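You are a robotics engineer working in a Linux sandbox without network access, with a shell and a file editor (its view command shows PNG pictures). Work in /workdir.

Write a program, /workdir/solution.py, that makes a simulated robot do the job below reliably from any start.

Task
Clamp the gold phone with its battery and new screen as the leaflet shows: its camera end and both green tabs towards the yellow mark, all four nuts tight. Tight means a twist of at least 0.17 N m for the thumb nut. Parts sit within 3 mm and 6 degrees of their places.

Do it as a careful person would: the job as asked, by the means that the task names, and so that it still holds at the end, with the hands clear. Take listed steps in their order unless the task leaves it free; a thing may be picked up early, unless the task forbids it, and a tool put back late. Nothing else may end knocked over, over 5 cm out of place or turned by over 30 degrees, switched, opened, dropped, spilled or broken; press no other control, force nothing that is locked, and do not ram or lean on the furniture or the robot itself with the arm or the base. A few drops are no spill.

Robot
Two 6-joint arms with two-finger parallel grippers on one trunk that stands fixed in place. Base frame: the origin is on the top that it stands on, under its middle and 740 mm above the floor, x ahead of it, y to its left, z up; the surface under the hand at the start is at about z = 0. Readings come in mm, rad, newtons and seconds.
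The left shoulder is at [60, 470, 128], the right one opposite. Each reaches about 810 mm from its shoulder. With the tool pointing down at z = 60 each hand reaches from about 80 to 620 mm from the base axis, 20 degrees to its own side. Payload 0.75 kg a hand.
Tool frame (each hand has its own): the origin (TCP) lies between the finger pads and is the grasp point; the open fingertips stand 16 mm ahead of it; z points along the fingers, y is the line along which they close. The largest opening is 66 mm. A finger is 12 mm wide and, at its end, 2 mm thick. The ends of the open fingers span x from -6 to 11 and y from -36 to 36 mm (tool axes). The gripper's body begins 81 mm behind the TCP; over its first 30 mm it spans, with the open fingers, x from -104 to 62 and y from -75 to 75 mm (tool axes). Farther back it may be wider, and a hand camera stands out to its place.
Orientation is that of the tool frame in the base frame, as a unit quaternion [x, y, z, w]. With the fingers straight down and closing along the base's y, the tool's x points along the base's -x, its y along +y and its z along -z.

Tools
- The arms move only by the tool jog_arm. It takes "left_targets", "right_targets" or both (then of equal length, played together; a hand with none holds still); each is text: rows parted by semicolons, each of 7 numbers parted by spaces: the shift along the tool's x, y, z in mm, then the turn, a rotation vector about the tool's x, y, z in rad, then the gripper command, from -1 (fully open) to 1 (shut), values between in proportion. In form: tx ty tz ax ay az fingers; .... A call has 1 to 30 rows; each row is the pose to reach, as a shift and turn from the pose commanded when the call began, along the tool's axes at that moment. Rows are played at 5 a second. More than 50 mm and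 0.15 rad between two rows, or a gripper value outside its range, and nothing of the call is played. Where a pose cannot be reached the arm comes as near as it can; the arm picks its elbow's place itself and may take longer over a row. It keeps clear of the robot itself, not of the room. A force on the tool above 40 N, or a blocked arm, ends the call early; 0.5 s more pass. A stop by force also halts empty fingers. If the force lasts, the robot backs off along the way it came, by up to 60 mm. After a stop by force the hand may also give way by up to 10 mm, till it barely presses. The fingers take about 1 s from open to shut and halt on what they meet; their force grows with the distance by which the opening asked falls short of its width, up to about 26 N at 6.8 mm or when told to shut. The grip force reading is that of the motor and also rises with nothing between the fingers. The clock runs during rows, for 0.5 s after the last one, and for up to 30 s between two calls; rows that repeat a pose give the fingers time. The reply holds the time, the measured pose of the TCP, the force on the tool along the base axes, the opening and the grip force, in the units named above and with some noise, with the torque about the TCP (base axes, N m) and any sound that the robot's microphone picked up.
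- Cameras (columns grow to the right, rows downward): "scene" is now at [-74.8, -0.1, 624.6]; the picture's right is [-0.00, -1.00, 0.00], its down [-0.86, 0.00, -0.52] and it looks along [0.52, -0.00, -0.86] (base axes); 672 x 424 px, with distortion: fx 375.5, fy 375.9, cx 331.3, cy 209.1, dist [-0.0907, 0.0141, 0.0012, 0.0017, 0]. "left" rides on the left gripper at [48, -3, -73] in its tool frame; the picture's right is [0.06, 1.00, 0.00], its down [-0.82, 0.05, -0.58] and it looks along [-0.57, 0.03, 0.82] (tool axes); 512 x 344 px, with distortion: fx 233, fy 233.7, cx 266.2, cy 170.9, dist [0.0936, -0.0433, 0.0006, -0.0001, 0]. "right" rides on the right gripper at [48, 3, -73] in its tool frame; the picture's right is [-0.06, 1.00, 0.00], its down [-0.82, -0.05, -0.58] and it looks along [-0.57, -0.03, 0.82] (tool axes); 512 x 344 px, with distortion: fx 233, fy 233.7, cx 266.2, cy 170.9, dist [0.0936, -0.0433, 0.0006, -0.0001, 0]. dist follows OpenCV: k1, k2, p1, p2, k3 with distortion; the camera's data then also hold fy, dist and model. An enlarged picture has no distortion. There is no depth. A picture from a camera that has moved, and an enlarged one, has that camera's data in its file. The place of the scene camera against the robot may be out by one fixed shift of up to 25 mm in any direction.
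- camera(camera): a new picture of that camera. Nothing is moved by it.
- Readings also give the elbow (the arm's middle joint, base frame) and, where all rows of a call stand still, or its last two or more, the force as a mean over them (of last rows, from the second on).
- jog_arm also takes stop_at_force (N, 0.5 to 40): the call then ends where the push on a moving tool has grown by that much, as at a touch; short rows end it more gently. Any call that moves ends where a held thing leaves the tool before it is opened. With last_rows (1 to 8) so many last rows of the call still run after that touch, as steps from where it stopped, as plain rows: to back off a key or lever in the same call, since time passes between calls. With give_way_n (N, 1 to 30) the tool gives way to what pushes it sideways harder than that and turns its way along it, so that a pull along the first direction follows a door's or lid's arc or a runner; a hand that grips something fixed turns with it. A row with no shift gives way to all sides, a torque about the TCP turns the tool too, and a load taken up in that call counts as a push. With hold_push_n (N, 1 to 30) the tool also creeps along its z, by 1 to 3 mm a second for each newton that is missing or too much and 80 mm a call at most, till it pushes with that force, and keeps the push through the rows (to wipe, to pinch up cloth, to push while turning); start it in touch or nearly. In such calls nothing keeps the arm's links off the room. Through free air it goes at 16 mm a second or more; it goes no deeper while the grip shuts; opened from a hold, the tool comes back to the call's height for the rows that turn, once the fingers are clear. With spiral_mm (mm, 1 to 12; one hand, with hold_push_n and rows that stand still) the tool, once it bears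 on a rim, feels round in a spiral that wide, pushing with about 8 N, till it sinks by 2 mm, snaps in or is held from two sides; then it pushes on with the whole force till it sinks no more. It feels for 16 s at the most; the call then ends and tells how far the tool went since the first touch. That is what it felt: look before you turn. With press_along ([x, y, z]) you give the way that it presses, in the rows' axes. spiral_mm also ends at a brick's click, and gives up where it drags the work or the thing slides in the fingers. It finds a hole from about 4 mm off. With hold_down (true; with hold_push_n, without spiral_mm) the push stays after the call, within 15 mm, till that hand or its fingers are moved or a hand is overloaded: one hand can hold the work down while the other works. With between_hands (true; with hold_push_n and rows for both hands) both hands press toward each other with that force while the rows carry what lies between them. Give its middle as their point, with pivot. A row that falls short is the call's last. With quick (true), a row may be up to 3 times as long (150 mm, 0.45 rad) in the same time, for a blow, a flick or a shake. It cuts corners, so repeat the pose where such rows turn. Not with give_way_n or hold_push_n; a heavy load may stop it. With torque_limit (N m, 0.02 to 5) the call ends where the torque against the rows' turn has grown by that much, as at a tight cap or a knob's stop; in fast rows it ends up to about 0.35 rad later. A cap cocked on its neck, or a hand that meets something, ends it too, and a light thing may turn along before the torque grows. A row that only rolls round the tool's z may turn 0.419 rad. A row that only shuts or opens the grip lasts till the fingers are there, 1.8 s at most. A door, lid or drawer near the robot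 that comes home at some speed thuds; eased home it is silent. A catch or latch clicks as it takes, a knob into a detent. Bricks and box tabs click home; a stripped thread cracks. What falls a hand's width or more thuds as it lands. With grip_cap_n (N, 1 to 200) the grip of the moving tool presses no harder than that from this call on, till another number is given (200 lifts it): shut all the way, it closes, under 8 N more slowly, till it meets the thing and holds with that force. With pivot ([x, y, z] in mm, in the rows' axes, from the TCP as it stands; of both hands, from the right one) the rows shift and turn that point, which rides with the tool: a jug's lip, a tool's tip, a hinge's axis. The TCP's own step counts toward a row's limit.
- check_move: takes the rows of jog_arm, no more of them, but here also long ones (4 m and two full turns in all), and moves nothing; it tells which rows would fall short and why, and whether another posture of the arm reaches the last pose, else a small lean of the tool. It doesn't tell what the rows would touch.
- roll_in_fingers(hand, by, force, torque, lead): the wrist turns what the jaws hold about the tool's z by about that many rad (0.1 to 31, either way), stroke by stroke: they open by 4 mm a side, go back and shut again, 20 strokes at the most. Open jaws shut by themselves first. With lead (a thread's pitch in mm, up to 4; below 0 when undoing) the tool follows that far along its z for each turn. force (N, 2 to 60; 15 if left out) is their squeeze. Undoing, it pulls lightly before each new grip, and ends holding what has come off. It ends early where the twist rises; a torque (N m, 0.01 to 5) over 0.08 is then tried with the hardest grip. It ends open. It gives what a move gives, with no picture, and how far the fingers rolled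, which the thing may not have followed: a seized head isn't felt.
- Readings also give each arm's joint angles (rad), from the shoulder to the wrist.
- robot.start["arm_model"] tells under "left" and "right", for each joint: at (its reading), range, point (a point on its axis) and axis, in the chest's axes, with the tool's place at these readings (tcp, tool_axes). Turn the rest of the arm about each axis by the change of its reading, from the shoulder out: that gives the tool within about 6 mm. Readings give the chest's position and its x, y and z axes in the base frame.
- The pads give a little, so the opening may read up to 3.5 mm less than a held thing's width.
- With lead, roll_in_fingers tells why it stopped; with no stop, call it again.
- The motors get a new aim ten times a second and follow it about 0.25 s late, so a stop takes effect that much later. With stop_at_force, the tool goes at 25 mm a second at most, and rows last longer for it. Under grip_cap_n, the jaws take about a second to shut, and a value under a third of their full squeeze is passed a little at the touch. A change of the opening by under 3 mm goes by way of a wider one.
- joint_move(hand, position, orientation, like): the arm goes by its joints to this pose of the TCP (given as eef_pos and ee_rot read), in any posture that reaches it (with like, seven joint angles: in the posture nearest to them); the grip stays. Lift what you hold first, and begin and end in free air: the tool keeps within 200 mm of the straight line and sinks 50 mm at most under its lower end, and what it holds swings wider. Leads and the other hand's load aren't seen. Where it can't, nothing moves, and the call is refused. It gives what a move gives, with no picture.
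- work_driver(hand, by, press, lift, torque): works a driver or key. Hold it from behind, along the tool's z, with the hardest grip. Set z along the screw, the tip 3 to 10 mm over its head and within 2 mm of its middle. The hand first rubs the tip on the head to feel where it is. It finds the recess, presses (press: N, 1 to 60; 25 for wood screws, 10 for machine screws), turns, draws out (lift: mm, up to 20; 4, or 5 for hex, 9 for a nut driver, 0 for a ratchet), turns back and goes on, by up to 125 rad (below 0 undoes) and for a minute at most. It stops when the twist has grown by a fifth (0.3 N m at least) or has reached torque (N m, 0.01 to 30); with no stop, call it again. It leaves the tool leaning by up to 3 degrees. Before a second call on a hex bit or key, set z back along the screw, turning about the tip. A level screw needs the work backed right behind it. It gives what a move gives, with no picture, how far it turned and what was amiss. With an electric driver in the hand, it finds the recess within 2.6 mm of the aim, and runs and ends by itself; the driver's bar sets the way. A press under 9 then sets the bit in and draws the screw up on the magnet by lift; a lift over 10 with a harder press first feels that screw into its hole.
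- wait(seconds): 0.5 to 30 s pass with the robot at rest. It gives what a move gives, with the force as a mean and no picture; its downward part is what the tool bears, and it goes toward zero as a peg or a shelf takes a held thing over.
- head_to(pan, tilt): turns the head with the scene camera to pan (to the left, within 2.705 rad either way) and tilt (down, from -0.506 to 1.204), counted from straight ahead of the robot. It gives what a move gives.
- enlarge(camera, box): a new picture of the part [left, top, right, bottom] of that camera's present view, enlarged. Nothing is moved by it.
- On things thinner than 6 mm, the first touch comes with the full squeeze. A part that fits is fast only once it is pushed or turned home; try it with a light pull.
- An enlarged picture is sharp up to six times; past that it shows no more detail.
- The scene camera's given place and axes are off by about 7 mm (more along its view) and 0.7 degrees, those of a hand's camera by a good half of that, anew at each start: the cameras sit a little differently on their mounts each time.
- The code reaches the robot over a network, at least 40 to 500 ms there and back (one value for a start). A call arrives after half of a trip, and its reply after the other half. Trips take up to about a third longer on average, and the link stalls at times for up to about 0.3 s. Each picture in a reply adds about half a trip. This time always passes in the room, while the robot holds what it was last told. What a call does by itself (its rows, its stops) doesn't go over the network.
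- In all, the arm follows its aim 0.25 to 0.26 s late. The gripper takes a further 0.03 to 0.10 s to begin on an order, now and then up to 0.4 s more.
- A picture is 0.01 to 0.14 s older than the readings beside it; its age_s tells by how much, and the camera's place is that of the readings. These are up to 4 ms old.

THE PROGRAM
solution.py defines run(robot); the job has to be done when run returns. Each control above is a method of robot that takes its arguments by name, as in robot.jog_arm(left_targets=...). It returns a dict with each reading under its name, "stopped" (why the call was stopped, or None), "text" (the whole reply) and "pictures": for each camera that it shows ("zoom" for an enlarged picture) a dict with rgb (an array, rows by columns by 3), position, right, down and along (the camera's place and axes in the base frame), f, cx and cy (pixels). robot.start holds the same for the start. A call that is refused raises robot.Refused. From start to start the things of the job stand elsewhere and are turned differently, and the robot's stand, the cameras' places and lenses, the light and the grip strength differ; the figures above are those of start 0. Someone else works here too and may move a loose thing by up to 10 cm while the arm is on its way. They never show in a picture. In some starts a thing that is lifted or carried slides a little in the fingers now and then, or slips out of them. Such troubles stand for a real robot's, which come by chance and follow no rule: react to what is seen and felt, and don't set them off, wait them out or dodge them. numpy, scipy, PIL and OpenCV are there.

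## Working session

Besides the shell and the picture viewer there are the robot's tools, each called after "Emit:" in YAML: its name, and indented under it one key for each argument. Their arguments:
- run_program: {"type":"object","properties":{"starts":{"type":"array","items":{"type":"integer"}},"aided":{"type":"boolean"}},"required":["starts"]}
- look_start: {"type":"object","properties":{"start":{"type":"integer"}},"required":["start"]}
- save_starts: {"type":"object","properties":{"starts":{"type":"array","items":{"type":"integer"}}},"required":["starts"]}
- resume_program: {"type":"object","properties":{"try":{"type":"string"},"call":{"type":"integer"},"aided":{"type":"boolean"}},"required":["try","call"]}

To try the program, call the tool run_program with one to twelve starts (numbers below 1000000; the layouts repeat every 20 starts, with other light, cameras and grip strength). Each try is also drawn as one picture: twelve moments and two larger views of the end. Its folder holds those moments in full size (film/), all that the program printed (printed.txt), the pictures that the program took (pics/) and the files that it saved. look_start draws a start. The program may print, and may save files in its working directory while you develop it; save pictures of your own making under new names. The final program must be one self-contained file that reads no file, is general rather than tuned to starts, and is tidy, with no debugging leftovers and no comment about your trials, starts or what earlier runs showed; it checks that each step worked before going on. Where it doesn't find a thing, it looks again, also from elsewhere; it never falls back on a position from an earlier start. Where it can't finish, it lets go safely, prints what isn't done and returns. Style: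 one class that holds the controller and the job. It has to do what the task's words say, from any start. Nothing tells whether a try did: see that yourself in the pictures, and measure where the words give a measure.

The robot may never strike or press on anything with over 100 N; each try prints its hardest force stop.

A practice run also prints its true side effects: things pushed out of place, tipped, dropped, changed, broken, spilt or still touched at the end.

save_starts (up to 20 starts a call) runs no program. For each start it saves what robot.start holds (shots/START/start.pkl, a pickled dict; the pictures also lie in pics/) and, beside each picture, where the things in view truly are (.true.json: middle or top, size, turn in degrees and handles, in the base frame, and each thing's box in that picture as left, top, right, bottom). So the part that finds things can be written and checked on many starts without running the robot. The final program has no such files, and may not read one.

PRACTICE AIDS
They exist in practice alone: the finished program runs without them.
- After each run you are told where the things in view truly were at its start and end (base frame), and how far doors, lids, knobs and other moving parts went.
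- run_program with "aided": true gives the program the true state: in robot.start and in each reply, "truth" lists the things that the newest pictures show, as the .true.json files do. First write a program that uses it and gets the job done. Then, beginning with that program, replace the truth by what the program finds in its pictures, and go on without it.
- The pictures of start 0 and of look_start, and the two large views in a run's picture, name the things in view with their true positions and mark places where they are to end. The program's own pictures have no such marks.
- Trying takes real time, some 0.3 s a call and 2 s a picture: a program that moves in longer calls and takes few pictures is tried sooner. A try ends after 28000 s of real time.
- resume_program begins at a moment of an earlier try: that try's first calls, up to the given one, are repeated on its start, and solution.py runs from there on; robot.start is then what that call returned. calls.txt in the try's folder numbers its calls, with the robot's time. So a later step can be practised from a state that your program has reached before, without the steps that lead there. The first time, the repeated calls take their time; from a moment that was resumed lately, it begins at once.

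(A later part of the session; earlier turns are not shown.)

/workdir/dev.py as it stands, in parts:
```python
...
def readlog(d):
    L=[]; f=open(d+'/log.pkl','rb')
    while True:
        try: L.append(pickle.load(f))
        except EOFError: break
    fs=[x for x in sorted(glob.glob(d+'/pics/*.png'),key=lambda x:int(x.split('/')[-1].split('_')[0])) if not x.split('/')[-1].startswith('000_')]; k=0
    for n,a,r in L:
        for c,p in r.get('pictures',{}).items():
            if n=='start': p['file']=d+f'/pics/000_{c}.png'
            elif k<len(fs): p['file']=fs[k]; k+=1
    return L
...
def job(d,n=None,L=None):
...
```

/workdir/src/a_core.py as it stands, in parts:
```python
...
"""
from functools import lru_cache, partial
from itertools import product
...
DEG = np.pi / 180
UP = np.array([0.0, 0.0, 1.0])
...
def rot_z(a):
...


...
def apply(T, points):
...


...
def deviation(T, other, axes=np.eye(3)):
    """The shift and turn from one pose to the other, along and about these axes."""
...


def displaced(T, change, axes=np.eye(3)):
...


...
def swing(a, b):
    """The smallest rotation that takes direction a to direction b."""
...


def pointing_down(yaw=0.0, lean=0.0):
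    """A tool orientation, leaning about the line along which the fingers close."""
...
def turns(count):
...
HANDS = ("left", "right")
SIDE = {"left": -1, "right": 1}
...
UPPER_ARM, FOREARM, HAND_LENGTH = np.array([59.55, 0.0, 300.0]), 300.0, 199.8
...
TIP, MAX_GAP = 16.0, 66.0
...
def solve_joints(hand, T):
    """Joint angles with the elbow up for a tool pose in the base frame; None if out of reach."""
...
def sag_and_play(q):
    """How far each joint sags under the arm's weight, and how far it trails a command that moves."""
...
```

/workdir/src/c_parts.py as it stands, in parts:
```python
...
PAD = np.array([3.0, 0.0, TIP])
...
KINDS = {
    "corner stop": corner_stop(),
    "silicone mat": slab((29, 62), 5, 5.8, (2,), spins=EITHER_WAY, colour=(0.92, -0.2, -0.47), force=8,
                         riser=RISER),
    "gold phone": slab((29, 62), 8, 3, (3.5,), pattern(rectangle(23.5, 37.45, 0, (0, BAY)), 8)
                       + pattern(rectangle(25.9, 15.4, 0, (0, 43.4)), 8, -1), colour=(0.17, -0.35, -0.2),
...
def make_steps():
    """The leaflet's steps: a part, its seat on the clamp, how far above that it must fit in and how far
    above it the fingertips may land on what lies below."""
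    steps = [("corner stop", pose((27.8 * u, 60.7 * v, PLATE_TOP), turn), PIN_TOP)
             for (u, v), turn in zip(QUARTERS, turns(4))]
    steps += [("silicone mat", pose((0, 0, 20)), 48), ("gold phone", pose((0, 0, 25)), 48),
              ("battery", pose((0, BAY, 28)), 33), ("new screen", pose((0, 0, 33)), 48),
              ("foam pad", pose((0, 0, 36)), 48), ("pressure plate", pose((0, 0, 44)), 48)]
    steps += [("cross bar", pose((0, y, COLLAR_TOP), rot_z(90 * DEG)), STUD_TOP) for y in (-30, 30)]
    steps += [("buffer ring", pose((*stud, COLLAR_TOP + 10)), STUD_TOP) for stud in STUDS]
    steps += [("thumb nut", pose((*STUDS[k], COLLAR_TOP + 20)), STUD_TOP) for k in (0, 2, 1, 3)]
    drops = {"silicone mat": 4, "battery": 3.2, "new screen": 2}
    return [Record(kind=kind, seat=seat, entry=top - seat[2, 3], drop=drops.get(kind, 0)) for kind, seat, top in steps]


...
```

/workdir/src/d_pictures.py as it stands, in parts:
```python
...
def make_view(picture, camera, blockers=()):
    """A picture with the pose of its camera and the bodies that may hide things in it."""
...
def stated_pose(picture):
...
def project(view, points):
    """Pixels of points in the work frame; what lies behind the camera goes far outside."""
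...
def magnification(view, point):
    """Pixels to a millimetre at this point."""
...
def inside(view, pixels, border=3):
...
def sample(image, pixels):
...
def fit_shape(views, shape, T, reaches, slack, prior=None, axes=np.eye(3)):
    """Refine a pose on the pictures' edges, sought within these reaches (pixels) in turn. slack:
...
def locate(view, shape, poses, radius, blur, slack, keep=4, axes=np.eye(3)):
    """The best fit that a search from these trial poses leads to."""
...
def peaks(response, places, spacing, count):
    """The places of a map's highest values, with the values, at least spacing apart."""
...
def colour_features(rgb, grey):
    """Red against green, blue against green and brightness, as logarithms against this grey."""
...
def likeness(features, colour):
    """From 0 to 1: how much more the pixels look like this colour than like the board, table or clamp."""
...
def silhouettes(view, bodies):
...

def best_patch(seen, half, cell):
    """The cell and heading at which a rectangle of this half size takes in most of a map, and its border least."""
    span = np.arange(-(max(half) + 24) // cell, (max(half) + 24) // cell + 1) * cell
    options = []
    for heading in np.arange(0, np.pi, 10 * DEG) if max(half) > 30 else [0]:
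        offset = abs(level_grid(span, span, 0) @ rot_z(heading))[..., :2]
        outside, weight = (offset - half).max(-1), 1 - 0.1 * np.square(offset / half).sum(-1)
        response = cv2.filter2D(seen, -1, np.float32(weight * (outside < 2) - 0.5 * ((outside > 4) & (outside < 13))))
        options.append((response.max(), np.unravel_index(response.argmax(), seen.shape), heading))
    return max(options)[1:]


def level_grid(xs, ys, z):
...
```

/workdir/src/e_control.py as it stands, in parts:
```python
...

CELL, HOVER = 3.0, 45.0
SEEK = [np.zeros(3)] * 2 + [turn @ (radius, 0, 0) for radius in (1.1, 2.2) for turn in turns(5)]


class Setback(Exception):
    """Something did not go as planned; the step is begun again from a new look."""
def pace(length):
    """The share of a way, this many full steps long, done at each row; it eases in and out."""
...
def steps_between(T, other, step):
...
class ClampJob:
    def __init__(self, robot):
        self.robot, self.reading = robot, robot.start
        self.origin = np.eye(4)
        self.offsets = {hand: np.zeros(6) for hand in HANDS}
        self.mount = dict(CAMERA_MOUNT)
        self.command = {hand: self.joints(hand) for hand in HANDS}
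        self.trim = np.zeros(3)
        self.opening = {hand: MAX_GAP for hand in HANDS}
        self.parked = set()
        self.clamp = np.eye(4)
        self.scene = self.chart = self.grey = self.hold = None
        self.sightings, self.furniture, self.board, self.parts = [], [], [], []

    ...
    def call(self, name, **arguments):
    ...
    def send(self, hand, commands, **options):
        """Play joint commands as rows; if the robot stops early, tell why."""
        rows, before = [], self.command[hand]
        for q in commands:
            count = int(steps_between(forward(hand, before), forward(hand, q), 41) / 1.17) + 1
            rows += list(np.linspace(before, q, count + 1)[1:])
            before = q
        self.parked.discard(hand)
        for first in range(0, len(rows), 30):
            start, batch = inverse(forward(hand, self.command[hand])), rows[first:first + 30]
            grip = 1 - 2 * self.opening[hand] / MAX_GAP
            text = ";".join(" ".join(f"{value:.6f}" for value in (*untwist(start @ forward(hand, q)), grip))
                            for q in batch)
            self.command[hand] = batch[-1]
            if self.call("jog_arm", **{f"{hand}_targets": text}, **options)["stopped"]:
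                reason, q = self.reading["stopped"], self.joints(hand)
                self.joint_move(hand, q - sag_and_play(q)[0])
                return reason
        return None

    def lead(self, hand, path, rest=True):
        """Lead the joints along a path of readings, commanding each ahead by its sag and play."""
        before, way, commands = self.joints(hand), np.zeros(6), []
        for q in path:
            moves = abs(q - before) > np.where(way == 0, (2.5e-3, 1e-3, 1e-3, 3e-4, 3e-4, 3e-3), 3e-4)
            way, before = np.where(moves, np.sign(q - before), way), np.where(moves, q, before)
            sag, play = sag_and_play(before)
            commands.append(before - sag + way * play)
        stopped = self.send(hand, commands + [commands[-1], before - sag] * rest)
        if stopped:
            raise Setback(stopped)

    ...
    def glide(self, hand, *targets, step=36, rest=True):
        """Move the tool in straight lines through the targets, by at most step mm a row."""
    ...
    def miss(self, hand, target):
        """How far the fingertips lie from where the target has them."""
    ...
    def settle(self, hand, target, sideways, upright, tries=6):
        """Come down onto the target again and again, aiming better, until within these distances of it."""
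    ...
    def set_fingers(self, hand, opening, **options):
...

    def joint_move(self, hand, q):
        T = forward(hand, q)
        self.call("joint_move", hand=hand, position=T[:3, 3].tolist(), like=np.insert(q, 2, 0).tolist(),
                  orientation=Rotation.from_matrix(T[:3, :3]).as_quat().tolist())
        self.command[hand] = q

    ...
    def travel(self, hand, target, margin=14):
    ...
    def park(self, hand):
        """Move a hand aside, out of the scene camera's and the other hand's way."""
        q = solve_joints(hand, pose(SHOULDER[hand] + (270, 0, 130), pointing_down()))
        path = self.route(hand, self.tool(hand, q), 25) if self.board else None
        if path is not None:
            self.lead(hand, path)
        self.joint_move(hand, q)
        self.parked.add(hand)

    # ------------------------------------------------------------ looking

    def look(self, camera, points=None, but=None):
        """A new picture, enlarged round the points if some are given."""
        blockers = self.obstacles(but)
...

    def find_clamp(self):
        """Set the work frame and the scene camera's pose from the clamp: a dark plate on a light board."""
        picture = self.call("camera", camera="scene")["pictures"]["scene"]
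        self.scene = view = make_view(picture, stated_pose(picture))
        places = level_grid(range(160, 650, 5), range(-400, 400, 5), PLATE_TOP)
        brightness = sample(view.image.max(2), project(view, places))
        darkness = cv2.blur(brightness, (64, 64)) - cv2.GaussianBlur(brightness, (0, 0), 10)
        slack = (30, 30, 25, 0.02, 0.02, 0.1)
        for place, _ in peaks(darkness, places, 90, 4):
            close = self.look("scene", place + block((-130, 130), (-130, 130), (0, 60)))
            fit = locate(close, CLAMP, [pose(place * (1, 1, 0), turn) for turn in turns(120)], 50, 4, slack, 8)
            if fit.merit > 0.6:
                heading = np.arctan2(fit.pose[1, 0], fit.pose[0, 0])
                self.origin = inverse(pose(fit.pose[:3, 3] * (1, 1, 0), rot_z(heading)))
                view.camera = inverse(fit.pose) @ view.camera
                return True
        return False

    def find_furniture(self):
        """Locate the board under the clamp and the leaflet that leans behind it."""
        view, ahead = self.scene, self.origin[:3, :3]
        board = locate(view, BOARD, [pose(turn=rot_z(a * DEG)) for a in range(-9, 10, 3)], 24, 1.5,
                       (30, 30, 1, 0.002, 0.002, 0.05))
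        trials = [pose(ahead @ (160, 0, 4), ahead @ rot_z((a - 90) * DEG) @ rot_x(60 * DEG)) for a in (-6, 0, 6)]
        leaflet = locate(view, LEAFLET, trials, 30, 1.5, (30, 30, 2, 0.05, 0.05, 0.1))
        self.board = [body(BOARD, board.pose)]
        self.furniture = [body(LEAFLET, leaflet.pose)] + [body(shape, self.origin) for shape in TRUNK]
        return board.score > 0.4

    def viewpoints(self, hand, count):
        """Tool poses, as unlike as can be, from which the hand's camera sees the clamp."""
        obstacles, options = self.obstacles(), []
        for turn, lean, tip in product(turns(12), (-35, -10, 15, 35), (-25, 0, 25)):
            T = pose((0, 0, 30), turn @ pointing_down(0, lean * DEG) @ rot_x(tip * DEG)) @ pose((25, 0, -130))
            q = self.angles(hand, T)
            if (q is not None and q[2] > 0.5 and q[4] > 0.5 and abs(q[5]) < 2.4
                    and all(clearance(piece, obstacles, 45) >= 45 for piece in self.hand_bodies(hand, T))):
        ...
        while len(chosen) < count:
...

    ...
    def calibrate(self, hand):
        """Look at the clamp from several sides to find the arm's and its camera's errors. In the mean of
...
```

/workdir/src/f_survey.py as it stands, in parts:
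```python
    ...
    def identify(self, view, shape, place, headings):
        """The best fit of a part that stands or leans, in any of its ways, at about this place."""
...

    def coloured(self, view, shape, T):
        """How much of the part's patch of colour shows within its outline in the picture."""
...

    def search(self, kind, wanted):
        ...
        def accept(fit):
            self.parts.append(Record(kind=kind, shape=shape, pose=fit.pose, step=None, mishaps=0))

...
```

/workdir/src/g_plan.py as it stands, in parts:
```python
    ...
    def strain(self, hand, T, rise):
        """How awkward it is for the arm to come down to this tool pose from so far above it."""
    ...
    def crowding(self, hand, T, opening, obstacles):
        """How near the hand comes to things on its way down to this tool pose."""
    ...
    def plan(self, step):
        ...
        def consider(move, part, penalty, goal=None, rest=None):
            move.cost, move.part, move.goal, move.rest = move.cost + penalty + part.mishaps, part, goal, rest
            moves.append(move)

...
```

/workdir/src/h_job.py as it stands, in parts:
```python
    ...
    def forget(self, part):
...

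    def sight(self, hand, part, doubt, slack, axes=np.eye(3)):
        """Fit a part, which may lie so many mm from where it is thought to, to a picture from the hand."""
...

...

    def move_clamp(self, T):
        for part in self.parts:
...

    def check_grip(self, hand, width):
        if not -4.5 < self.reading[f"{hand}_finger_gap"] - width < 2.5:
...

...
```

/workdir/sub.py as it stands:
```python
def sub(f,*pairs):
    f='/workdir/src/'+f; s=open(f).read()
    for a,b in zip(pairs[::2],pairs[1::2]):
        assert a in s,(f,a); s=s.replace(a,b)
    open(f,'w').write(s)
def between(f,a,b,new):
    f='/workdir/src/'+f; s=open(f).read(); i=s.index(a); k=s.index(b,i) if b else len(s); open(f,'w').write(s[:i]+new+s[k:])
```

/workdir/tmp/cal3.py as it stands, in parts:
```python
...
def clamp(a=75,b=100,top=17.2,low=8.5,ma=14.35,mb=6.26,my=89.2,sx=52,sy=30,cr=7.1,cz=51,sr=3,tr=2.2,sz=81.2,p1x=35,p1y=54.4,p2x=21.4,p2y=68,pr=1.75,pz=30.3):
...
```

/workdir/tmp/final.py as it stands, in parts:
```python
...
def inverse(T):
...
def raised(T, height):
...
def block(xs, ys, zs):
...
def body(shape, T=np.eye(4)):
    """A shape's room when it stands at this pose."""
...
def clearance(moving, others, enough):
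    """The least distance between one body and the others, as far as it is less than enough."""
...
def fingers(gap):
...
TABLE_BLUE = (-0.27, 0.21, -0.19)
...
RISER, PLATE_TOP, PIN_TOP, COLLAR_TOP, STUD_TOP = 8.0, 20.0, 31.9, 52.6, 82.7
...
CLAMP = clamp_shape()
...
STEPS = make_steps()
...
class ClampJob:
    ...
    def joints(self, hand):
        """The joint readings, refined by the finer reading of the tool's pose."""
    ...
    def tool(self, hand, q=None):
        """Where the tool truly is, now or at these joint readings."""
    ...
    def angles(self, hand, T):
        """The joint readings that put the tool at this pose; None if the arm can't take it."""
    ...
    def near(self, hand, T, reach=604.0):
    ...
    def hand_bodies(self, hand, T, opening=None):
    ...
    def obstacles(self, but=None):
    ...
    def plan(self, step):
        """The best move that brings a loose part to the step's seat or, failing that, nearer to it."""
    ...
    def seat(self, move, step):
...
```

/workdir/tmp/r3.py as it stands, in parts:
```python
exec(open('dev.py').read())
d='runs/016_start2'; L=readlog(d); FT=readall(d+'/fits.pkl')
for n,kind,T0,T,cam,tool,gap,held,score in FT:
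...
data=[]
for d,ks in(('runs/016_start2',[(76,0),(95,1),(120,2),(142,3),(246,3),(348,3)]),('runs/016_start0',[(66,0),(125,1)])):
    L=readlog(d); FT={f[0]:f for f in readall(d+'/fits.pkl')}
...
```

```bash
cd /workdir && sed -n '/^\[139 /,/^\[155 /p;/^\[303 /,/^\[313 /p' runs/018_start7/dev.txt | cut -c1-150; cat > tmp/x.py <<'E'
exec(open('/workdir/dev.py').read())
d='runs/018_start7'; L=readlog(d); j=job(d,139,L)
m=j.plan(STEPS[12]); hand=m.hand
j.reading=[r for _,_,r in L[:147] if 'left_eef_pos' in r][-1]
j.hold=Record(hand=hand,part=m.part,pose=inverse(m.take.spin@m.grip.pose))
goal=j.clamp@STEPS[12].seat@m.leave.spin; target=j.near(hand,raised(goal@inverse(j.hold.pose),STEPS[12].entry+14))
print(j.joints(hand),j.angles(hand,target),j.tool(hand)[:3,3],target[:3,3])
start=j.tool(hand)
for rise in (0,20,45,75):
    top=max(start[2,3],target[2,3])+rise
    over=[j.near(hand,raised(T,top-T[2,3]),603) for T in (start,target)]
    print(rise,[j.angles(hand,T) for T in over],[ (round(p.low[2]),[round(clearance(p,[o],30)) for o in j.obstacles() if clearance(p,[o],30)<14]) for T in over for p in j.hand_bodies(hand,T)])
E
python3 tmp/x.py
```

```text
[139 275s 6.8m]   sight cross bar score 0.88 n 68 [ 0.3  0.   0.7 -0.   0.4  0.2]
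[139 275s 6.9m] PLAN 12 buffer ring left cost 0.02 at [205. 170.   0.] tilt 0 lean 0 0 seat
[141 281s 6.9m]   sight buffer ring score 0.73 n 53 [-0.3  0.1  1.2  0.1  0.3 -0. ]
[144 286s 7.0m]   settle True 2 miss [-0.87  0.04  0.21] trim [ 0.79 -0.99  0.41]
[145 288s 7.0m]   fingers 0 gap 16.4 force 8.7
[146 290s 7.1m] SETBACK in seat there is no free way
[148 292s 7.1m]   sight buffer ring score 0.71 n 40 [-0.4  0.1 -0.3 -0.2 -4.7 -0. ]
[151 296s 7.2m]   fingers 28 gap 28.3 force 0.1
[155 304s 7.4m] SURVEY 20
[303 574s 13.9m]   sight buffer ring score 0.75 n 38 [ 2.9  0.2  1.1  0.1 11.6  0. ]
[304 574s 13.9m]   clamp [0.7 0.5 0.3 0.1 0.  0.1]
[304 574s 13.9m] SETBACK in settle a pose is out of reach
[306 579s 14.0m]   sight buffer ring score 0.74 n 37 [-0.2 -0.   0.2  0.  -0.1  0. ]
[309 584s 14.1m]   fingers 28 gap 28.3 force 0.0
[313 593s 14.2m] SURVEY 20
[ 1.13  0.11  2.08 -0.02  0.9   1.11] None [-156.44  116.54   43.99] [-53.23 -27.2  114.29]
0 [array([ 1.13, -0.  ,  1.96, -0.02,  1.13,  1.11]), None] [(98, []), (175, []), (98, []), (175, [])]
20 [array([ 1.13, -0.03,  1.92, -0.02,  1.2 ,  1.11]), None] [(118, []), (195, []), (118, []), (195, [])]
45 [array([ 1.13, -0.05,  1.86, -0.02,  1.28,  1.11]), None] [(143, []), (220, []), (143, []), (220, [])]
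75 [array([ 1.13, -0.07,  1.78, -0.02,  1.38,  1.11]), None] [(173, []), (250, []), (173, []), (250, [])]
```

```bash
cd /workdir && cat > tmp/x.py <<'E'
exec(open('/workdir/dev.py').read())
for d in ('runs/018_start7','runs/018_start0','runs/016_start2','runs/016_start0'):
    L=readlog(d); prev={}
    print(d)
    for n,(name,a,r) in enumerate(L):
        if 'truth' in r and r.get('pictures') and 'scene' in r['pictures']:
            cur=sorted((t['name'][:9],tuple(round(x) for x in (t.get('middle') or t.get('top')))) for t in r['truth'])
            print(n,[c for c in cur if not any(c[0]==p[0] and np.linalg.norm(np.subtract(c[1],p[1]))<3 for p in prev)] if prev else [c for c in cur if c[0]=='cross bar']); prev=list(prev)+cur
        if n>340: break
E
python3 tmp/x.py | cut -c1-220 | head -30; cat runs/018_start7/printed.txt
```

```text
runs/018_start7Traceback (most recent call last):
  File "/workdir/tmp/x.py", line 7, in <module>
    cur=sorted((t['name'][:9],tuple(round(x) for x in (t.get('middle') or t.get('top')))) for t in r['truth'])
  File "/workdir/tmp/x.py", line 7, in <genexpr>
    cur=sorted((t['name'][:9],tuple(round(x) for x in (t.get('middle') or t.get('top')))) for t in r['truth'])
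                                                       ^^^^^^^^^^^^^^^^^^^^^^^^^^^^^^^
TypeError: 'NoneType' object is not iterable
```

```bash
cd /workdir && python3 -c "
exec(open('/workdir/dev.py').read())
L=readlog('runs/018_start7'); print(L[6][2]['truth'][0])"; sed -i "s/(t.get('middle') or t.get('top'))/[v for k,v in t.items() if k.startswith(('mid','top','cent','pos'))][0]/" tmp/x.py; python3 tmp/x.py | cut -c1-220 | head -30
```

```text
{'name': 'corner stop', 'centre': [372.0, -388.0, 14.0], 'size': [25.0, 25.0, 28.0], 'yaw': 144.0, 'tilt': 0, 'foot_top_z': [0.0, 28.0]}
runs/018_start7
0 [('cross bar', (245, -108, 13)), ('cross bar', (486, -123, 13))]
4 [('buffer ri', (320, -392, 5)), ('corner st', (583, -283, 14))]
6 []
80 []
155 [('cross bar', (373, 22, 58)), ('cross bar', (373, 81, 58))]
236 [('buffer ri', (320, 21, 68)), ('buffer ri', (424, 22, 68))]
313 [('buffer ri', (424, 81, 68))]
runs/018_start0
0 [('cross bar', (205, -360, 10)), ('cross bar', (537, -239, 11))]
4 []
6 []
205 [('corner st', (344, -10, 34)), ('corner st', (344, 112, 34)), ('corner st', (400, -10, 34)), ('corner st', (400, 112, 34)), ('gold phon', (372, 50, 29)), ('silicone ', (372, 52, 23))]
206 []
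runs/016_start2
0 [('cross bar', (378, -200, 13)), ('cross bar', (559, -276, 5))]
4 []
6 []
236 [('corner st', (294, -60, 34)), ('corner st', (350, -60, 34)), ('corner st', (350, 62, 34))]
336 []
runs/016_start0
0 [('cross bar', (205, -360, 10)), ('cross bar', (537, -239, 11))]
4 []
6 []
188 [('corner st', (344, -10, 34)), ('corner st', (400, -10, 34))]
206 []
225 []
243 []
321 [('corner st', (344, 112, 34)), ('corner st', (400, 112, 34))]
```

```bash
cd /workdir && cat > tmp/e.py <<'E'
import sys; sys.path.insert(0,'/workdir')
from sub import *
sub('e_control.py',
'''        stopped = self.send(hand, commands + [commands[-1], before - sag] * rest)
''','''        pause = 1 if before[2] > 0.75 else 6  # a nearly straight arm is slow to arrive
        stopped = self.send(hand, commands + (commands[-1:] * pause + [before - sag]) * rest)
''',
'''    def joint_move(self, hand, q):''','''    def roll(self, hand, angle, step=0.41, **options):
        """Turn the last joint alone, clockwise as seen from behind; if the robot stops early, tell why."""
        grip = 1 - 2 * self.opening[hand] / MAX_GAP
        rows = [f"0 0 0 0 0 {angle * share:.5f} {grip:.5f}" for share in pace(abs(angle) / step)]
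        self.command[hand] = self.command[hand] + SIDE[hand] * angle * np.eye(6)[5]
        return self.call("jog_arm", **{f"{hand}_targets": ";".join(rows)}, **options)["stopped"]

    def joint_move(self, hand, q):''',
'''            if self.call("jog_arm", **{f"{hand}_targets": text}, **options)["stopped"]:
                reason, q = self.reading["stopped"], self.joints(hand)
                self.joint_move(hand, q - sag_and_play(q)[0])
                return reason
        return None
''','''            stopped = self.call("jog_arm", **{f"{hand}_targets": text}, **options)["stopped"]
            if stopped:
                self.stay(hand)
                return stopped
        return None

    def stay(self, hand):
        """Command the arm to where it is, which after a stop is the only way to know its command."""
        q = self.joints(hand)
        self.joint_move(hand, q - sag_and_play(q)[0])
''',
'''        self.scene = self.chart = self.grey = self.hold = None
''','''        self.scene = self.table = self.hold = None
''')
between('e_control.py','    def find_clamp(self):','    def find_furniture','''    def find_clamp(self, pan, tilt):
        """Turn the head and find the clamp, a dark plate on a light board; that gives the scene camera's pose.
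        The first time it also sets the work frame."""
        self.call("head_to", pan=pan, tilt=tilt)
        picture = self.call("camera", camera="scene")["pictures"]["scene"]
        self.scene = view = make_view(picture, self.origin @ stated_pose(picture))
        if self.board:
            places = [self.clamp[:3, 3]]
            headings = [self.clamp[:3, :3]]
        else:
            grid, headings = level_grid(range(160, 650, 5), range(-400, 400, 5), PLATE_TOP), turns(120)
            brightness = sample(view.image.max(2), project(view, grid))
            darkness = cv2.blur(brightness, (64, 64)) - cv2.GaussianBlur(brightness, (0, 0), 10)
            places = [place * (1, 1, 0) for place, _ in peaks(darkness, grid, 90, 4)]
        for place in places:
            close = self.look("scene", place + block((-130, 130), (-130, 130), (0, 60)), self)
            fit = locate(close, CLAMP, [pose(place, turn) for turn in headings], 50, 4, (30, 30, 25, 0.02, 0.02, 0.1), 8)
            if fit.merit > 0.6:
                if not self.board:
                    heading = np.arctan2(fit.pose[1, 0], fit.pose[0, 0])
                    self.origin = inverse(pose(fit.pose[:3, 3] * (1, 1, 0), rot_z(heading))) @ self.origin
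                view.camera = self.clamp @ inverse(fit.pose) @ view.camera
                return True
        return False

''')
between('f_survey.py','    def coloured(self',None,'''    def chart(self, camera):
        """A new picture with a grid of places on the table in it and its pixels' colours."""
        view = self.look(camera)
        board = level_grid(range(-130, 130, 8), range(-370, 400, 8), 8)
        pixels = project(view, board)
        grey = np.median(sample(view.rgb, pixels)[inside(view, pixels)], axis=0)
        places = level_grid(np.arange(-500, 500, CELL), np.arange(-720, 720, CELL), 15)
        pixels, features = project(view, places), colour_features(view.rgb, grey)
        if self.table is None:
            blue = np.linalg.norm((sample(features, pixels) - TABLE_BLUE) * (1, 1, 0.3), axis=-1) < 0.13
            blue = cv2.morphologyEx(np.uint8(blue & inside(view, pixels)), cv2.MORPH_OPEN, np.ones((9, 9)))
            self.table = cv2.fillConvexPoly(np.zeros_like(blue), cv2.convexHull(cv2.findNonZero(blue)), 1) > 0
        return Record(camera=camera, view=view, grey=grey, places=places, pixels=pixels, features=features)

    def search(self, chart, kind, thorough):
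        """Look closely at the patches of a part's colour that nothing known explains, till enough are found.
        A thorough search takes in the top of what is already in the clamp."""
        shape, doubtful = KINDS[kind], []
        alike, untried = likeness(chart.features, shape.colour), self.table & inside(chart.view, chart.pixels)

        def accept(fit):
            self.parts.append(Record(kind=kind, shape=shape, pose=fit.pose, step=None, mishaps=0))

        while self.missing(kind) and len(doubtful) < 5:
            known = [body(part.shape, part.pose) for part in self.parts
                     if not (thorough and part.step and part.kind != kind)]
            free = 1 - cv2.dilate(silhouettes(chart.view, self.furniture + known), np.ones((3, 3)))
            cell, heading = best_patch(sample(alike * free, chart.pixels) * untried, shape.patch, CELL)
            place, reach = chart.places[cell], shape.radius + 16
            headings = np.arange(0, 360, 10 if shape.radius < 30 else 4) * DEG
            if max(shape.patch) > 30:
                headings = headings[abs(np.sin(headings - heading)) < 0.3]
            close = self.look(chart.camera, place + block((-reach, reach), (-reach, reach), (-15, 15)))
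            fit = self.identify(close, shape, place, headings)
            fit.merit *= 0.12 < colour_share(close, chart.grey, shape, fit.pose) < 1.3 and not self.taken(shape, fit.pose)
            if fit.merit > 0.58:
                accept(fit)
            else:
                untried &= np.linalg.norm(chart.places - place, axis=-1) > min(shape.patch) + 6
                doubtful.append(fit)
        for fit in sorted(doubtful, key=lambda fit: -fit.merit):
            if self.missing(kind) and fit.merit > 0.45 and not self.taken(shape, fit.pose):
                accept(fit)

    def missing(self, kind):
        return sum(step.kind == kind for step in STEPS) - sum(part.kind == kind for part in self.parts)

    def taken(self, shape, T):
        """Whether a known part already accounts for what was seen there."""
        return any(np.linalg.norm(apply(part.pose, part.shape.middle) - apply(T, shape.middle))
                   < (12 if part.shape is shape else 6) for part in self.parts)

    def find_missing(self, chart, thorough):
        for kind in sorted(KINDS, key=lambda kind: -max(KINDS[kind].patch)):
            self.search(chart, kind, thorough)
        return len(self.parts) == len(STEPS)

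    def survey(self):
        """With the hands aside, check that all is where it was and find what is not: first with the head's
        camera, then over the clamp with a hand's, then with the head turned to either side."""
        self.park_both()
        chart = self.chart("scene")
        self.parts = [part for part in self.parts if part.step or still_there(chart, part)]
        if self.find_missing(chart, False):
            return
        for hand in HANDS:
            self.opening[hand] = MAX_GAP
            for T in self.viewpoints(hand, 2, 190):
                self.travel(hand, T, 40)
                if self.find_missing(self.chart(hand), True):
                    return
        self.park_both()
        for pan, tilt in HEAD_AIMS[::-1]:
            if self.find_clamp(pan, tilt) and len(self.parts) < len(STEPS):
                self.find_missing(self.chart("scene"), True)
''')
sub('d_pictures.py','def best_patch(','''def colour_share(view, grey, shape, T):
    """How much of a part's patch of colour shows within its outline in the picture."""
    mask = silhouettes(view, [body(shape, T)]) > 0
    share = likeness(colour_features(view.rgb[mask], grey), shape.colour).sum() / max(mask.sum(), 1)
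    return share * np.prod(np.ptp(shape.points, axis=0)[:2] / 2 / shape.patch) ** 0.6


def still_there(chart, part):
    in_view = inside(chart.view, project(chart.view, part.pose[:3, 3]))
    return not in_view or colour_share(chart.view, chart.grey, part.shape, part.pose) > 0.1


def best_patch(''')
sub('e_control.py','def viewpoints(self, hand, count):','def viewpoints(self, hand, count, distance=130):','pose((25, 0, -130))','pose((25, 0, -distance))',
'''        self.parked.add(hand)
''','''        self.parked.add(hand)

    def park_both(self):
        for hand in sorted(set(HANDS) - self.parked, key=lambda hand: self.tool(hand)[2, 3]):
            self.park(hand)
''','''CELL, HOVER = 3.0, 45.0
''','''CELL, HOVER = 3.0, 45.0
HEAD_AIMS = ((0, 0.95), (0.35, 0.9), (-0.35, 0.9))
''')
sub('g_plan.py','''            move.cost, move.part, move.goal, move.rest = move.cost + penalty + part.mishaps, part, goal, rest
''','''            move.cost, move.part, move.goal, move.rest = move.cost + penalty + part.mishaps, part, goal, rest
''')
between('h_job.py','    def sight(self','    def move_clamp','''    def sight(self, hand, part, doubt, slack, axes=np.eye(3), either_way=False):
        """Fit a part, which may lie so many mm from where it is thought to, to a picture from the hand."""
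        shape, room = part.shape, body(part.shape, part.pose)
        view = self.look(hand, block(*zip(room.low - doubt, room.high + doubt)), part)
        scale = magnification(view, apply(part.pose, shape.middle))
        reaches = (3 * scale // 2, 4, 3, 2, 2)
        fit = fit_shape([view], shape, part.pose, reaches, slack, axes=axes)
        if doubt > 5:
            axis = axes[:, np.argmax(slack[3:])] * max(slack[3:])
            trials = [displaced(part.pose, np.r_[0, 0, 0, axis * k]) for k in np.linspace(-1.5, 1.5, 7)]
            found = locate(view, shape, trials, doubt * scale, max(2, scale), slack, axes=axes)
            fit = found if found.score > fit.score + 0.04 else fit
        if either_way:
            twin = fit_shape([view], shape, fit.pose @ shape.twin, reaches, slack, axes=axes)
            fit = twin if twin.merit > fit.merit + 0.12 else fit
        return fit

    def sight_clamp(self, hand):
        """Locate the clamp afresh from where the hand is; that also takes up what is left of the arm's errors."""
        view = self.look(hand, but=self)
        fit = fit_shape([view], CLAMP, self.clamp, (5, 3, 2, 1.5), (1.5, 1.5, 0.7, 0.003, 0.003, 0.01))
        if fit.score < 0.45:
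            found = locate(view, CLAMP, [self.clamp], 30, 2, (8, 8, 2, 0.003, 0.003, 0.04))
            fit = max(fit, found, key=lambda fit: fit.score)
        if fit.score < 0.35:
            raise Setback("the clamp can't be made out")
        self.move_clamp(fit.pose)

''')
between('h_job.py','    def check_grip',None,'''    def holds(self, hand, width):
        return -4.5 < self.reading[f"{hand}_finger_gap"] - width < 2.5

    def check_hold(self, hand):
        """See how the part sits in the fingers now."""
        hold, tool = self.hold, self.tool(hand)
        if not self.holds(hand, hold.width):
            raise Setback(f"the {hold.part.kind} has slipped")
        hold.part.pose = tool @ hold.pose
        fit = self.sight(hand, hold.part, 8, (2, 0.7, 2, 0.02, 0.15, 0.02), tool[:3, :3])
        if fit.score < 0.35:
            raise Setback(f"the {hold.part.kind} can't be made out in the fingers")
        hold.part.pose, hold.pose = fit.pose, inverse(tool) @ fit.pose

    def rise(self, hand):
        self.trim = np.zeros(3)
        self.glide(hand, self.near(hand, raised(self.tool(hand), HOVER)), step=12)

    def inspect(self, move):
        """Look at a loose part from above; False if what is seen calls for a new plan."""
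        hand, part, grip = move.hand, move.part, move.grip.pose
        part.pose, self.opening[hand] = part.pose @ move.take.spin, move.take.opening
        planned = part.pose @ grip
        self.travel(hand, self.near(hand, raised(planned, HOVER)))
        slack = (8, 8, 1.5 if part.shape.radius < 30 else 5, 0.08, 0.08, 0.1)
        fit = self.sight(hand, part, 16, slack, either_way=True)
        if fit.score < 0.45:
            self.forget(part)
            raise Setback(f"the {part.kind} is not where it was")
        part.pose, target = fit.pose, fit.pose @ grip
        cost = self.strain(hand, target, 25) + self.crowding(hand, target, move.take.opening, self.obstacles(part))
        return cost < move.take.cost + 2 and steps_between(planned, target, 4) < 2.5

    def pick(self, move):
        hand, part, grip = move.hand, move.part, move.grip
        target = part.pose @ grip.pose
        self.glide(hand, self.near(hand, raised(target, 25)), raised(target, 5), step=12, rest=False)
        self.settle(hand, target, 1.3, 0.8)
        self.set_fingers(hand, 0, grip_cap_n=part.shape.force)
        if not self.holds(hand, grip.width):
            self.set_fingers(hand, move.take.opening)
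            self.forget(part)
            raise Setback(f"the fingers do not meet the {part.kind} as they should")
        tool = self.tool(hand)
        self.hold = Record(hand=hand, part=part, width=grip.width, source=part.pose, taken=tool,
                           pose=inverse(tool) @ part.pose)
        self.hold.pose[1, 3] -= apply(self.hold.pose @ grip.pose, PAD)[1]
        self.glide(hand, raised(target, 25), step=10, rest=False)

    def release(self, hand, opening):
        part = self.hold.part
        part.pose, self.hold = self.tool(hand) @ self.hold.pose, None
        self.set_fingers(hand, opening)
        self.rise(hand)

    def set_down(self, hand, goal, tool, opening):
        """Put the held part at its goal; if it has turned too far in the fingers, as low from this tool pose."""
        self.travel(hand, self.near(hand, raised(tool, 25)))
        with suppress(Setback):
            self.check_hold(hand)
        points, target = self.hold.part.shape.points, goal @ inverse(self.hold.pose)
        if self.strain(hand, target, 5) == np.inf or body(fingers(round(opening)), target).low[2] < goal[2, 3] - 12:
            target = raised(tool, apply(goal, points)[:, 2].min() - apply(tool @ self.hold.pose, points)[:, 2].min())
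        self.glide(hand, raised(target, 5), step=10, rest=False)
        self.glide(hand, raised(target, -0.7), step=3)
        self.release(hand, opening)

    def sink(self, hand, target, height):
        """Lower the tool to this height over the target; False if something holds it up."""
        self.glide(hand, raised(target, height), step=3)
        return self.miss(hand, target)[2] < height + 2.9

    def insert(self, hand, step, spin):
        """Feed the held part into its seat; each time that it catches, draw back and aim a little aside."""
        seat, points = self.clamp @ step.seat @ spin, self.hold.part.shape.points
        first = max(step.entry - 5, step.drop - 1)
        for aside in SEEK:
            target = pose(aside) @ seat @ inverse(self.hold.pose)
            self.settle(hand, raised(target, step.entry + 2.5), 0.5, 1.0, 4)
            free = self.sink(hand, target, first)
            self.check_hold(hand)
            if free and (apply(self.hold.part.pose, points) - apply(seat, points))[:, 2].max() < first + 3.2:
                target = raised(target, (seat @ inverse(self.hold.pose) - target)[2, 3])
                for height in np.linspace(first, step.drop - 1, int(np.ceil((first - step.drop + 1) / 9)) + 1)[1:]:
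                    if not self.sink(hand, target, height):
                        break
                if self.miss(hand, target)[2] < step.drop + 4:
                    return
            self.glide(hand, raised(target, step.entry + 4), step=6, rest=False)
        raise Setback(f"the {step.kind} does not go in")

    def seat(self, move, step):
        """Carry the held part to the clamp, put it in and check how it sits."""
        hand, part, spin = move.hand, move.part, move.leave.spin

        def tool(spin):
            return self.clamp @ step.seat @ spin @ inverse(self.hold.pose)

        self.travel(hand, self.near(hand, raised(tool(spin), step.entry + 14)))
        self.check_hold(hand)
        if self.angles(hand, raised(tool(spin), step.entry + 3)) is None or self.angles(hand, tool(spin)) is None:
            raise Setback(f"the {step.kind} has turned too far in the fingers")
        self.sight_clamp(hand)
        self.insert(hand, step, spin)
        self.release(hand, move.leave.opening)
        part.pose = raised(self.clamp @ step.seat @ spin, step.lead_in)
        fit = self.sight(hand, part, 5, (0.8, 0.8, 2, 0.04, 0.04, 0.04), either_way=True)
        part.pose = fit.pose
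        if fit.score < 0.35:
            self.forget(part)
        if fit.score < 0.35 or not self.take_as_seated(part, step):
            raise Setback(f"the {step.kind} does not sit as it should")

    def take_as_seated(self, part, step):
        """Count the part to the step if it was seen at the step's seat."""
        shape = part.shape
        for seat in (raised(self.clamp @ step.seat @ spin, step.lead_in) for spin in shape.spins):
            middle = apply(part.pose, shape.middle) - apply(seat, shape.middle)
            heights = (apply(part.pose, shape.points) - apply(seat, shape.points))[:, 2]
            turn = np.linalg.norm(deviation(seat, part.pose)[3:])
            if np.hypot(*middle[:2]) < 2.5 and heights.max() < 3 and turn < (0.2 if shape.round else 0.07):
                part.pose, part.step, part.done = seat, step, not step.lead_in
                return True
        return False

    # ------------------------------------------------------------ turning a nut

    def nut_grip(self, hand, nut):
        """The tool's pose on a nut, with the wrist wound back; it leans only if the stud is far away."""
        T = pose(nut.pose[:3, 3] + UP * (TIP + 3.5), pointing_down())
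        pull = (self.near(hand, T, 596) - T)[:3, 3]
        T[:3, :3] = swing(UP, UP * HAND_LENGTH + pull) @ T[:3, :3]
        q = solve_joints(hand, inverse(self.origin) @ T)
        return T @ pose(turn=rot_z(-STROKE / 2 - SIDE[hand] * q[5]))

    def sight_nut(self, hand, nut):
        fit = self.sight(hand, nut, 6, (0.5, 0.5, 4, 0.02, 0.02, 0.02))
        if fit.score < 0.4:
            self.forget(nut)
            raise Setback("the thumb nut is not on its stud")
        nut.pose = pose(fit.pose[:3, 3])

    # ------------------------------------------------------------ the job

    def get_ready(self):
        self.park_both()
        if not any(self.find_clamp(pan, tilt) and self.find_furniture() for pan, tilt in HEAD_AIMS):
            raise Setback("the clamp is not found")
        for hand in HANDS:
            if not (self.calibrate(hand) or self.calibrate(hand)):
                raise Setback(f"the {hand} hand's camera does not make out the clamp")
        self.survey()

    def let_go(self):
        """Put back what is held."""
        hold = self.hold
        if hold and self.reading[f"{hold.hand}_finger_gap"] > 2.5:
            hold.part.mishaps += 1
            self.set_down(hold.hand, hold.source, hold.taken, hold.width + 10)
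        elif hold:
            self.hold = None
            self.forget(hold.part)

    def advance(self, step):
        """Make one move towards a step's end."""
        for part in self.parts:
            if part.step is step:
                return self.tighten(part)
        move = self.plan(step)
        if not self.inspect(move) or self.take_as_seated(move.part, step):
            return None
        self.pick(move)
        if move.goal is None:
            return self.seat(move, step)
        goal = move.goal @ move.leave.spin
        self.set_down(move.hand, goal, goal @ inverse(self.hold.pose), move.leave.opening)
        move.part.pose = move.rest
        return None

    def carry_out(self, step, tries=16):
        upset = False
        for _ in range(tries):
            try:
                if upset:
                    self.let_go()
                    self.survey()
                    upset = False
                self.advance(step)
            except (Setback, self.robot.Refused) as setback:
                print(f"Trying again: {setback}.")
                upset = True
            if any(part.step is step and part.done for part in self.parts):
                return
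        raise Setback(f"the {step.kind} could not be placed")

    def run(self):
        try:
            self.get_ready()
            for step in STEPS:
                self.carry_out(step)
        except Setback as setback:
            print(f"Not done: {setback}.")


def run(robot):
    ClampJob(robot).run()
''')
sub('a_core.py','from functools','from contextlib import suppress\nfrom functools')
sub('e_control.py','CELL, HOVER = 3.0, 45.0','CELL, HOVER, STROKE = 3.0, 45.0, 5.5')
sub('f_survey.py','step=None, mishaps=0','step=None, done=False, mishaps=0')
sub('c_parts.py','''    drops = {"silicone mat": 4, "battery": 3.2, "new screen": 2}
    return [Record(kind=kind, seat=seat, entry=top - seat[2, 3], drop=drops.get(kind, 0)) for kind, seat, top in steps]
''','''    drops = {"silicone mat": 4, "battery": 3.2, "new screen": 2, "thumb nut": 6}
    return [Record(kind=kind, seat=seat, entry=top - seat[2, 3], drop=drops.get(kind, 0),
                   lead_in=6 * (kind == "thumb nut")) for kind, seat, top in steps]
''')
E
python3 tmp/e.py; cat tmp/fake.py; cat tmp/s1.py tmp/p1.py
```

```text
exec(open('dev.py').read())
class Fake:
    """scene pictures and enlargements from the recorded tiles"""
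    def __init__(s,d):
        L=readlog(d); s.start=withrgb(L[0][2]); s.n=0
        s.scene=[withrgb(r) for n,a,r in L if n=='camera'][0]
        s.tiles=[r['pictures']['zoom'] for n,a,r in L if n=='enlarge']; s.cache={}
        s.truth=[r['truth'] for n,a,r in L if n=='camera' and 'truth' in r] or [s.start.get('truth',[])]; s.truth=s.truth[0]
        s.last=[r for n,a,r in L if n=='head_to'][0]
    def camera(s,camera): return s.scene
    def head_to(s,**k): return s.last
    def enlarge(s,camera,box):
        s.n+=1
        p=s.scene['pictures']['scene']; K=np.array([[p['f'],0,p['cx']],[0,p['fy'],p['cy']],[0,0,1]])
        c=cv2.undistortPoints(np.array([[[(box[0]+box[2])/2,(box[1]+box[3])/2]]],float),K,np.array(p['dist'],float))[0,0]
        f=p['f']*672/(box[2]-box[0]); q=dict(f=f,cx=336-c[0]*f,cy=212-c[1]*f)
        u,w=np.meshgrid((np.arange(672)-q['cx'])/f,(np.arange(424)-q['cy'])/f)
        v=make_view(p,np.eye(4)); out=sample(p['rgb'],project(v,np.stack([u,w,np.ones_like(u)],-1)*100)).copy(); best=np.full(u.shape,-1.)
        for t in s.tiles:
            x,y=u*t['f']+t['cx'],w*t['f']+t['cy']; m=np.minimum(np.minimum(x,671-x),np.minimum(y,423-y)); ok=(m>0)&(m>best)
            if ok.any():
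                if t['file'] not in s.cache: s.cache[t['file']]=np.array(Image.open(t['file']).convert('RGB'))
                im=s.cache[t['file']]; k=t['f']/f
                if k>1.4: im=cv2.GaussianBlur(im,(0,0),k*.35)
                out[ok]=sample(im,np.stack([x,y],-1))[ok]; best[ok]=m[ok]
        q['rgb']=out; return {'pictures':{'zoom':q}}
if __name__=='__main__' and len(sys.argv)>1 and sys.argv[1]=='tiles':
    F=Fake('runs/009_start3'); print({k:v for k,v in F.tiles[7].items()},F.truth[0])
    grid([F.scene['pictures']['scene']['rgb'],F.enlarge('scene',[380,120,604,261])['pictures']['zoom']['rgb']],2)
exec(open('tmp/fake.py').read())
N={'corner stop':'corner stop','silicone mat':'silicone mat','blue battery':'battery','gold phone body':'gold phone','new screen':'new screen','foam pad':'foam pad','pressure plate':'pressure plate','cross bar':'cross bar','buffer ring':'buffer ring','thumb nut':'thumb nut'}
_i=ClampJob.identify
def ident(s,v,sh,pl,r):
    f=_i(s,v,sh,pl,r); kind=[k for k in KINDS if KINDS[k] is sh][0]; c=s.coloured(v,sh,f.pose); seen.append((kind,v,f,c)); return f
ClampJob.identify=ident
ims=[]; COL={}
for k in map(int,sys.argv[1:]):
    seen=[]; F=Fake(glob.glob(f'runs/0*_start{k}/pics/039_zoom.png')[-1][:-18] if k>9 else f'runs/009_start{k}'); j=ClampJob(F); j.parked=set(HANDS); j.find_clamp(); j.find_furniture(); t=time.time(); j.survey()
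    print(k,len(j.parts),'zooms',len(seen),round(time.time()-t),' '.join(f"{n[:2]}{n.split()[-1][0]}:{f.merit:.2f}/{c:.2f}"+('' if any(p.pose is f.pose for p in j.parts) else 'X')+(f't{np.degrees(np.arccos(f.pose[2,2])):.0f}' if f.pose[2,2]<.997 else '') for n,v,f,c in seen if f.merit<.66))
    for n,v,f,c in seen:
        ok=any(p.pose is f.pose for p in j.parts)
        if ok:
            m=silhouettes(v,[body(KINDS[n],f.pose)])>0; ft=colour_features(v.rgb[m],j.grey); w=likeness(ft,KINDS[n].colour); COL.setdefault(n,[]).append(w@ft/w.sum())
        if .35<f.merit<.64 or (ok and f.pose[2,2]<.997 and KINDS[n].radius<30):
            im=draw(v,[(KINDS[n],f.pose)],2); u=(project(v,apply(f.pose,KINDS[n].middle))*2).astype(int); h=int(max(KINDS[n].radius*magnification(v,f.pose[:3,3])*2.2,70))
            im=cv2.resize(cv2.getRectSubPix(im,(2*h,2*h),(float(u[0]),float(u[1]))),(180,180),interpolation=cv2.INTER_AREA); cv2.putText(im,f'{k} {n[-4:]} {f.merit:.2f} {"" if ok else "X"}',(2,12),0,.45,(255,255,0)); ims.append(im)

if ims: grid(ims[:24],8,f'tmp/s{sys.argv[1]}.png')
exec(open('tmp/fake.py').read())
for k in map(int,sys.argv[1:]):
    f=f'tmp/state{k}.pkl'
    F=Fake(f'runs/009_start{k}'); j=ClampJob(F); j.parked=set(HANDS); j.find_clamp(); j.find_furniture()
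    if os.path.exists(f): j.draw_chart(); j.parts=[Record(kind=n,shape=KINDS[n],pose=T,step=None,mishaps=0) for n,T in pickle.load(open(f,'rb'))]
    else: j.survey(); pickle.dump([(p.kind,p.pose) for p in j.parts],open(f,'wb'))
    out=[]; t0=time.time(); worst=0
    for st in STEPS:
        for n in range(4):
            t=time.time()
            try: m=j.plan(st)
            except Setback as e: out.append(f'FAIL({st.kind})'); break
            worst=max(worst,time.time()-t)
            a=m.part.pose@m.take.spin@m.grip.pose; G=m.goal if m.goal is not None else st.seat; b=G@m.leave.spin@m.grip.pose
            out.append(f"{st.kind.split()[-1][:3]}{m.hand[0].upper()}{'' if m.goal is None else '*'}{m.cost:.1f}({np.degrees(np.arccos(-a[2,2])):.0f},{np.degrees(np.arccos(-b[2,2])):.0f})")
            m.part.pose=G if m.goal is None else m.rest
            if m.goal is None: m.part.step=st; break
    print(k,round(time.time()-t0),round(worst),' '.join(out),flush=True)
```

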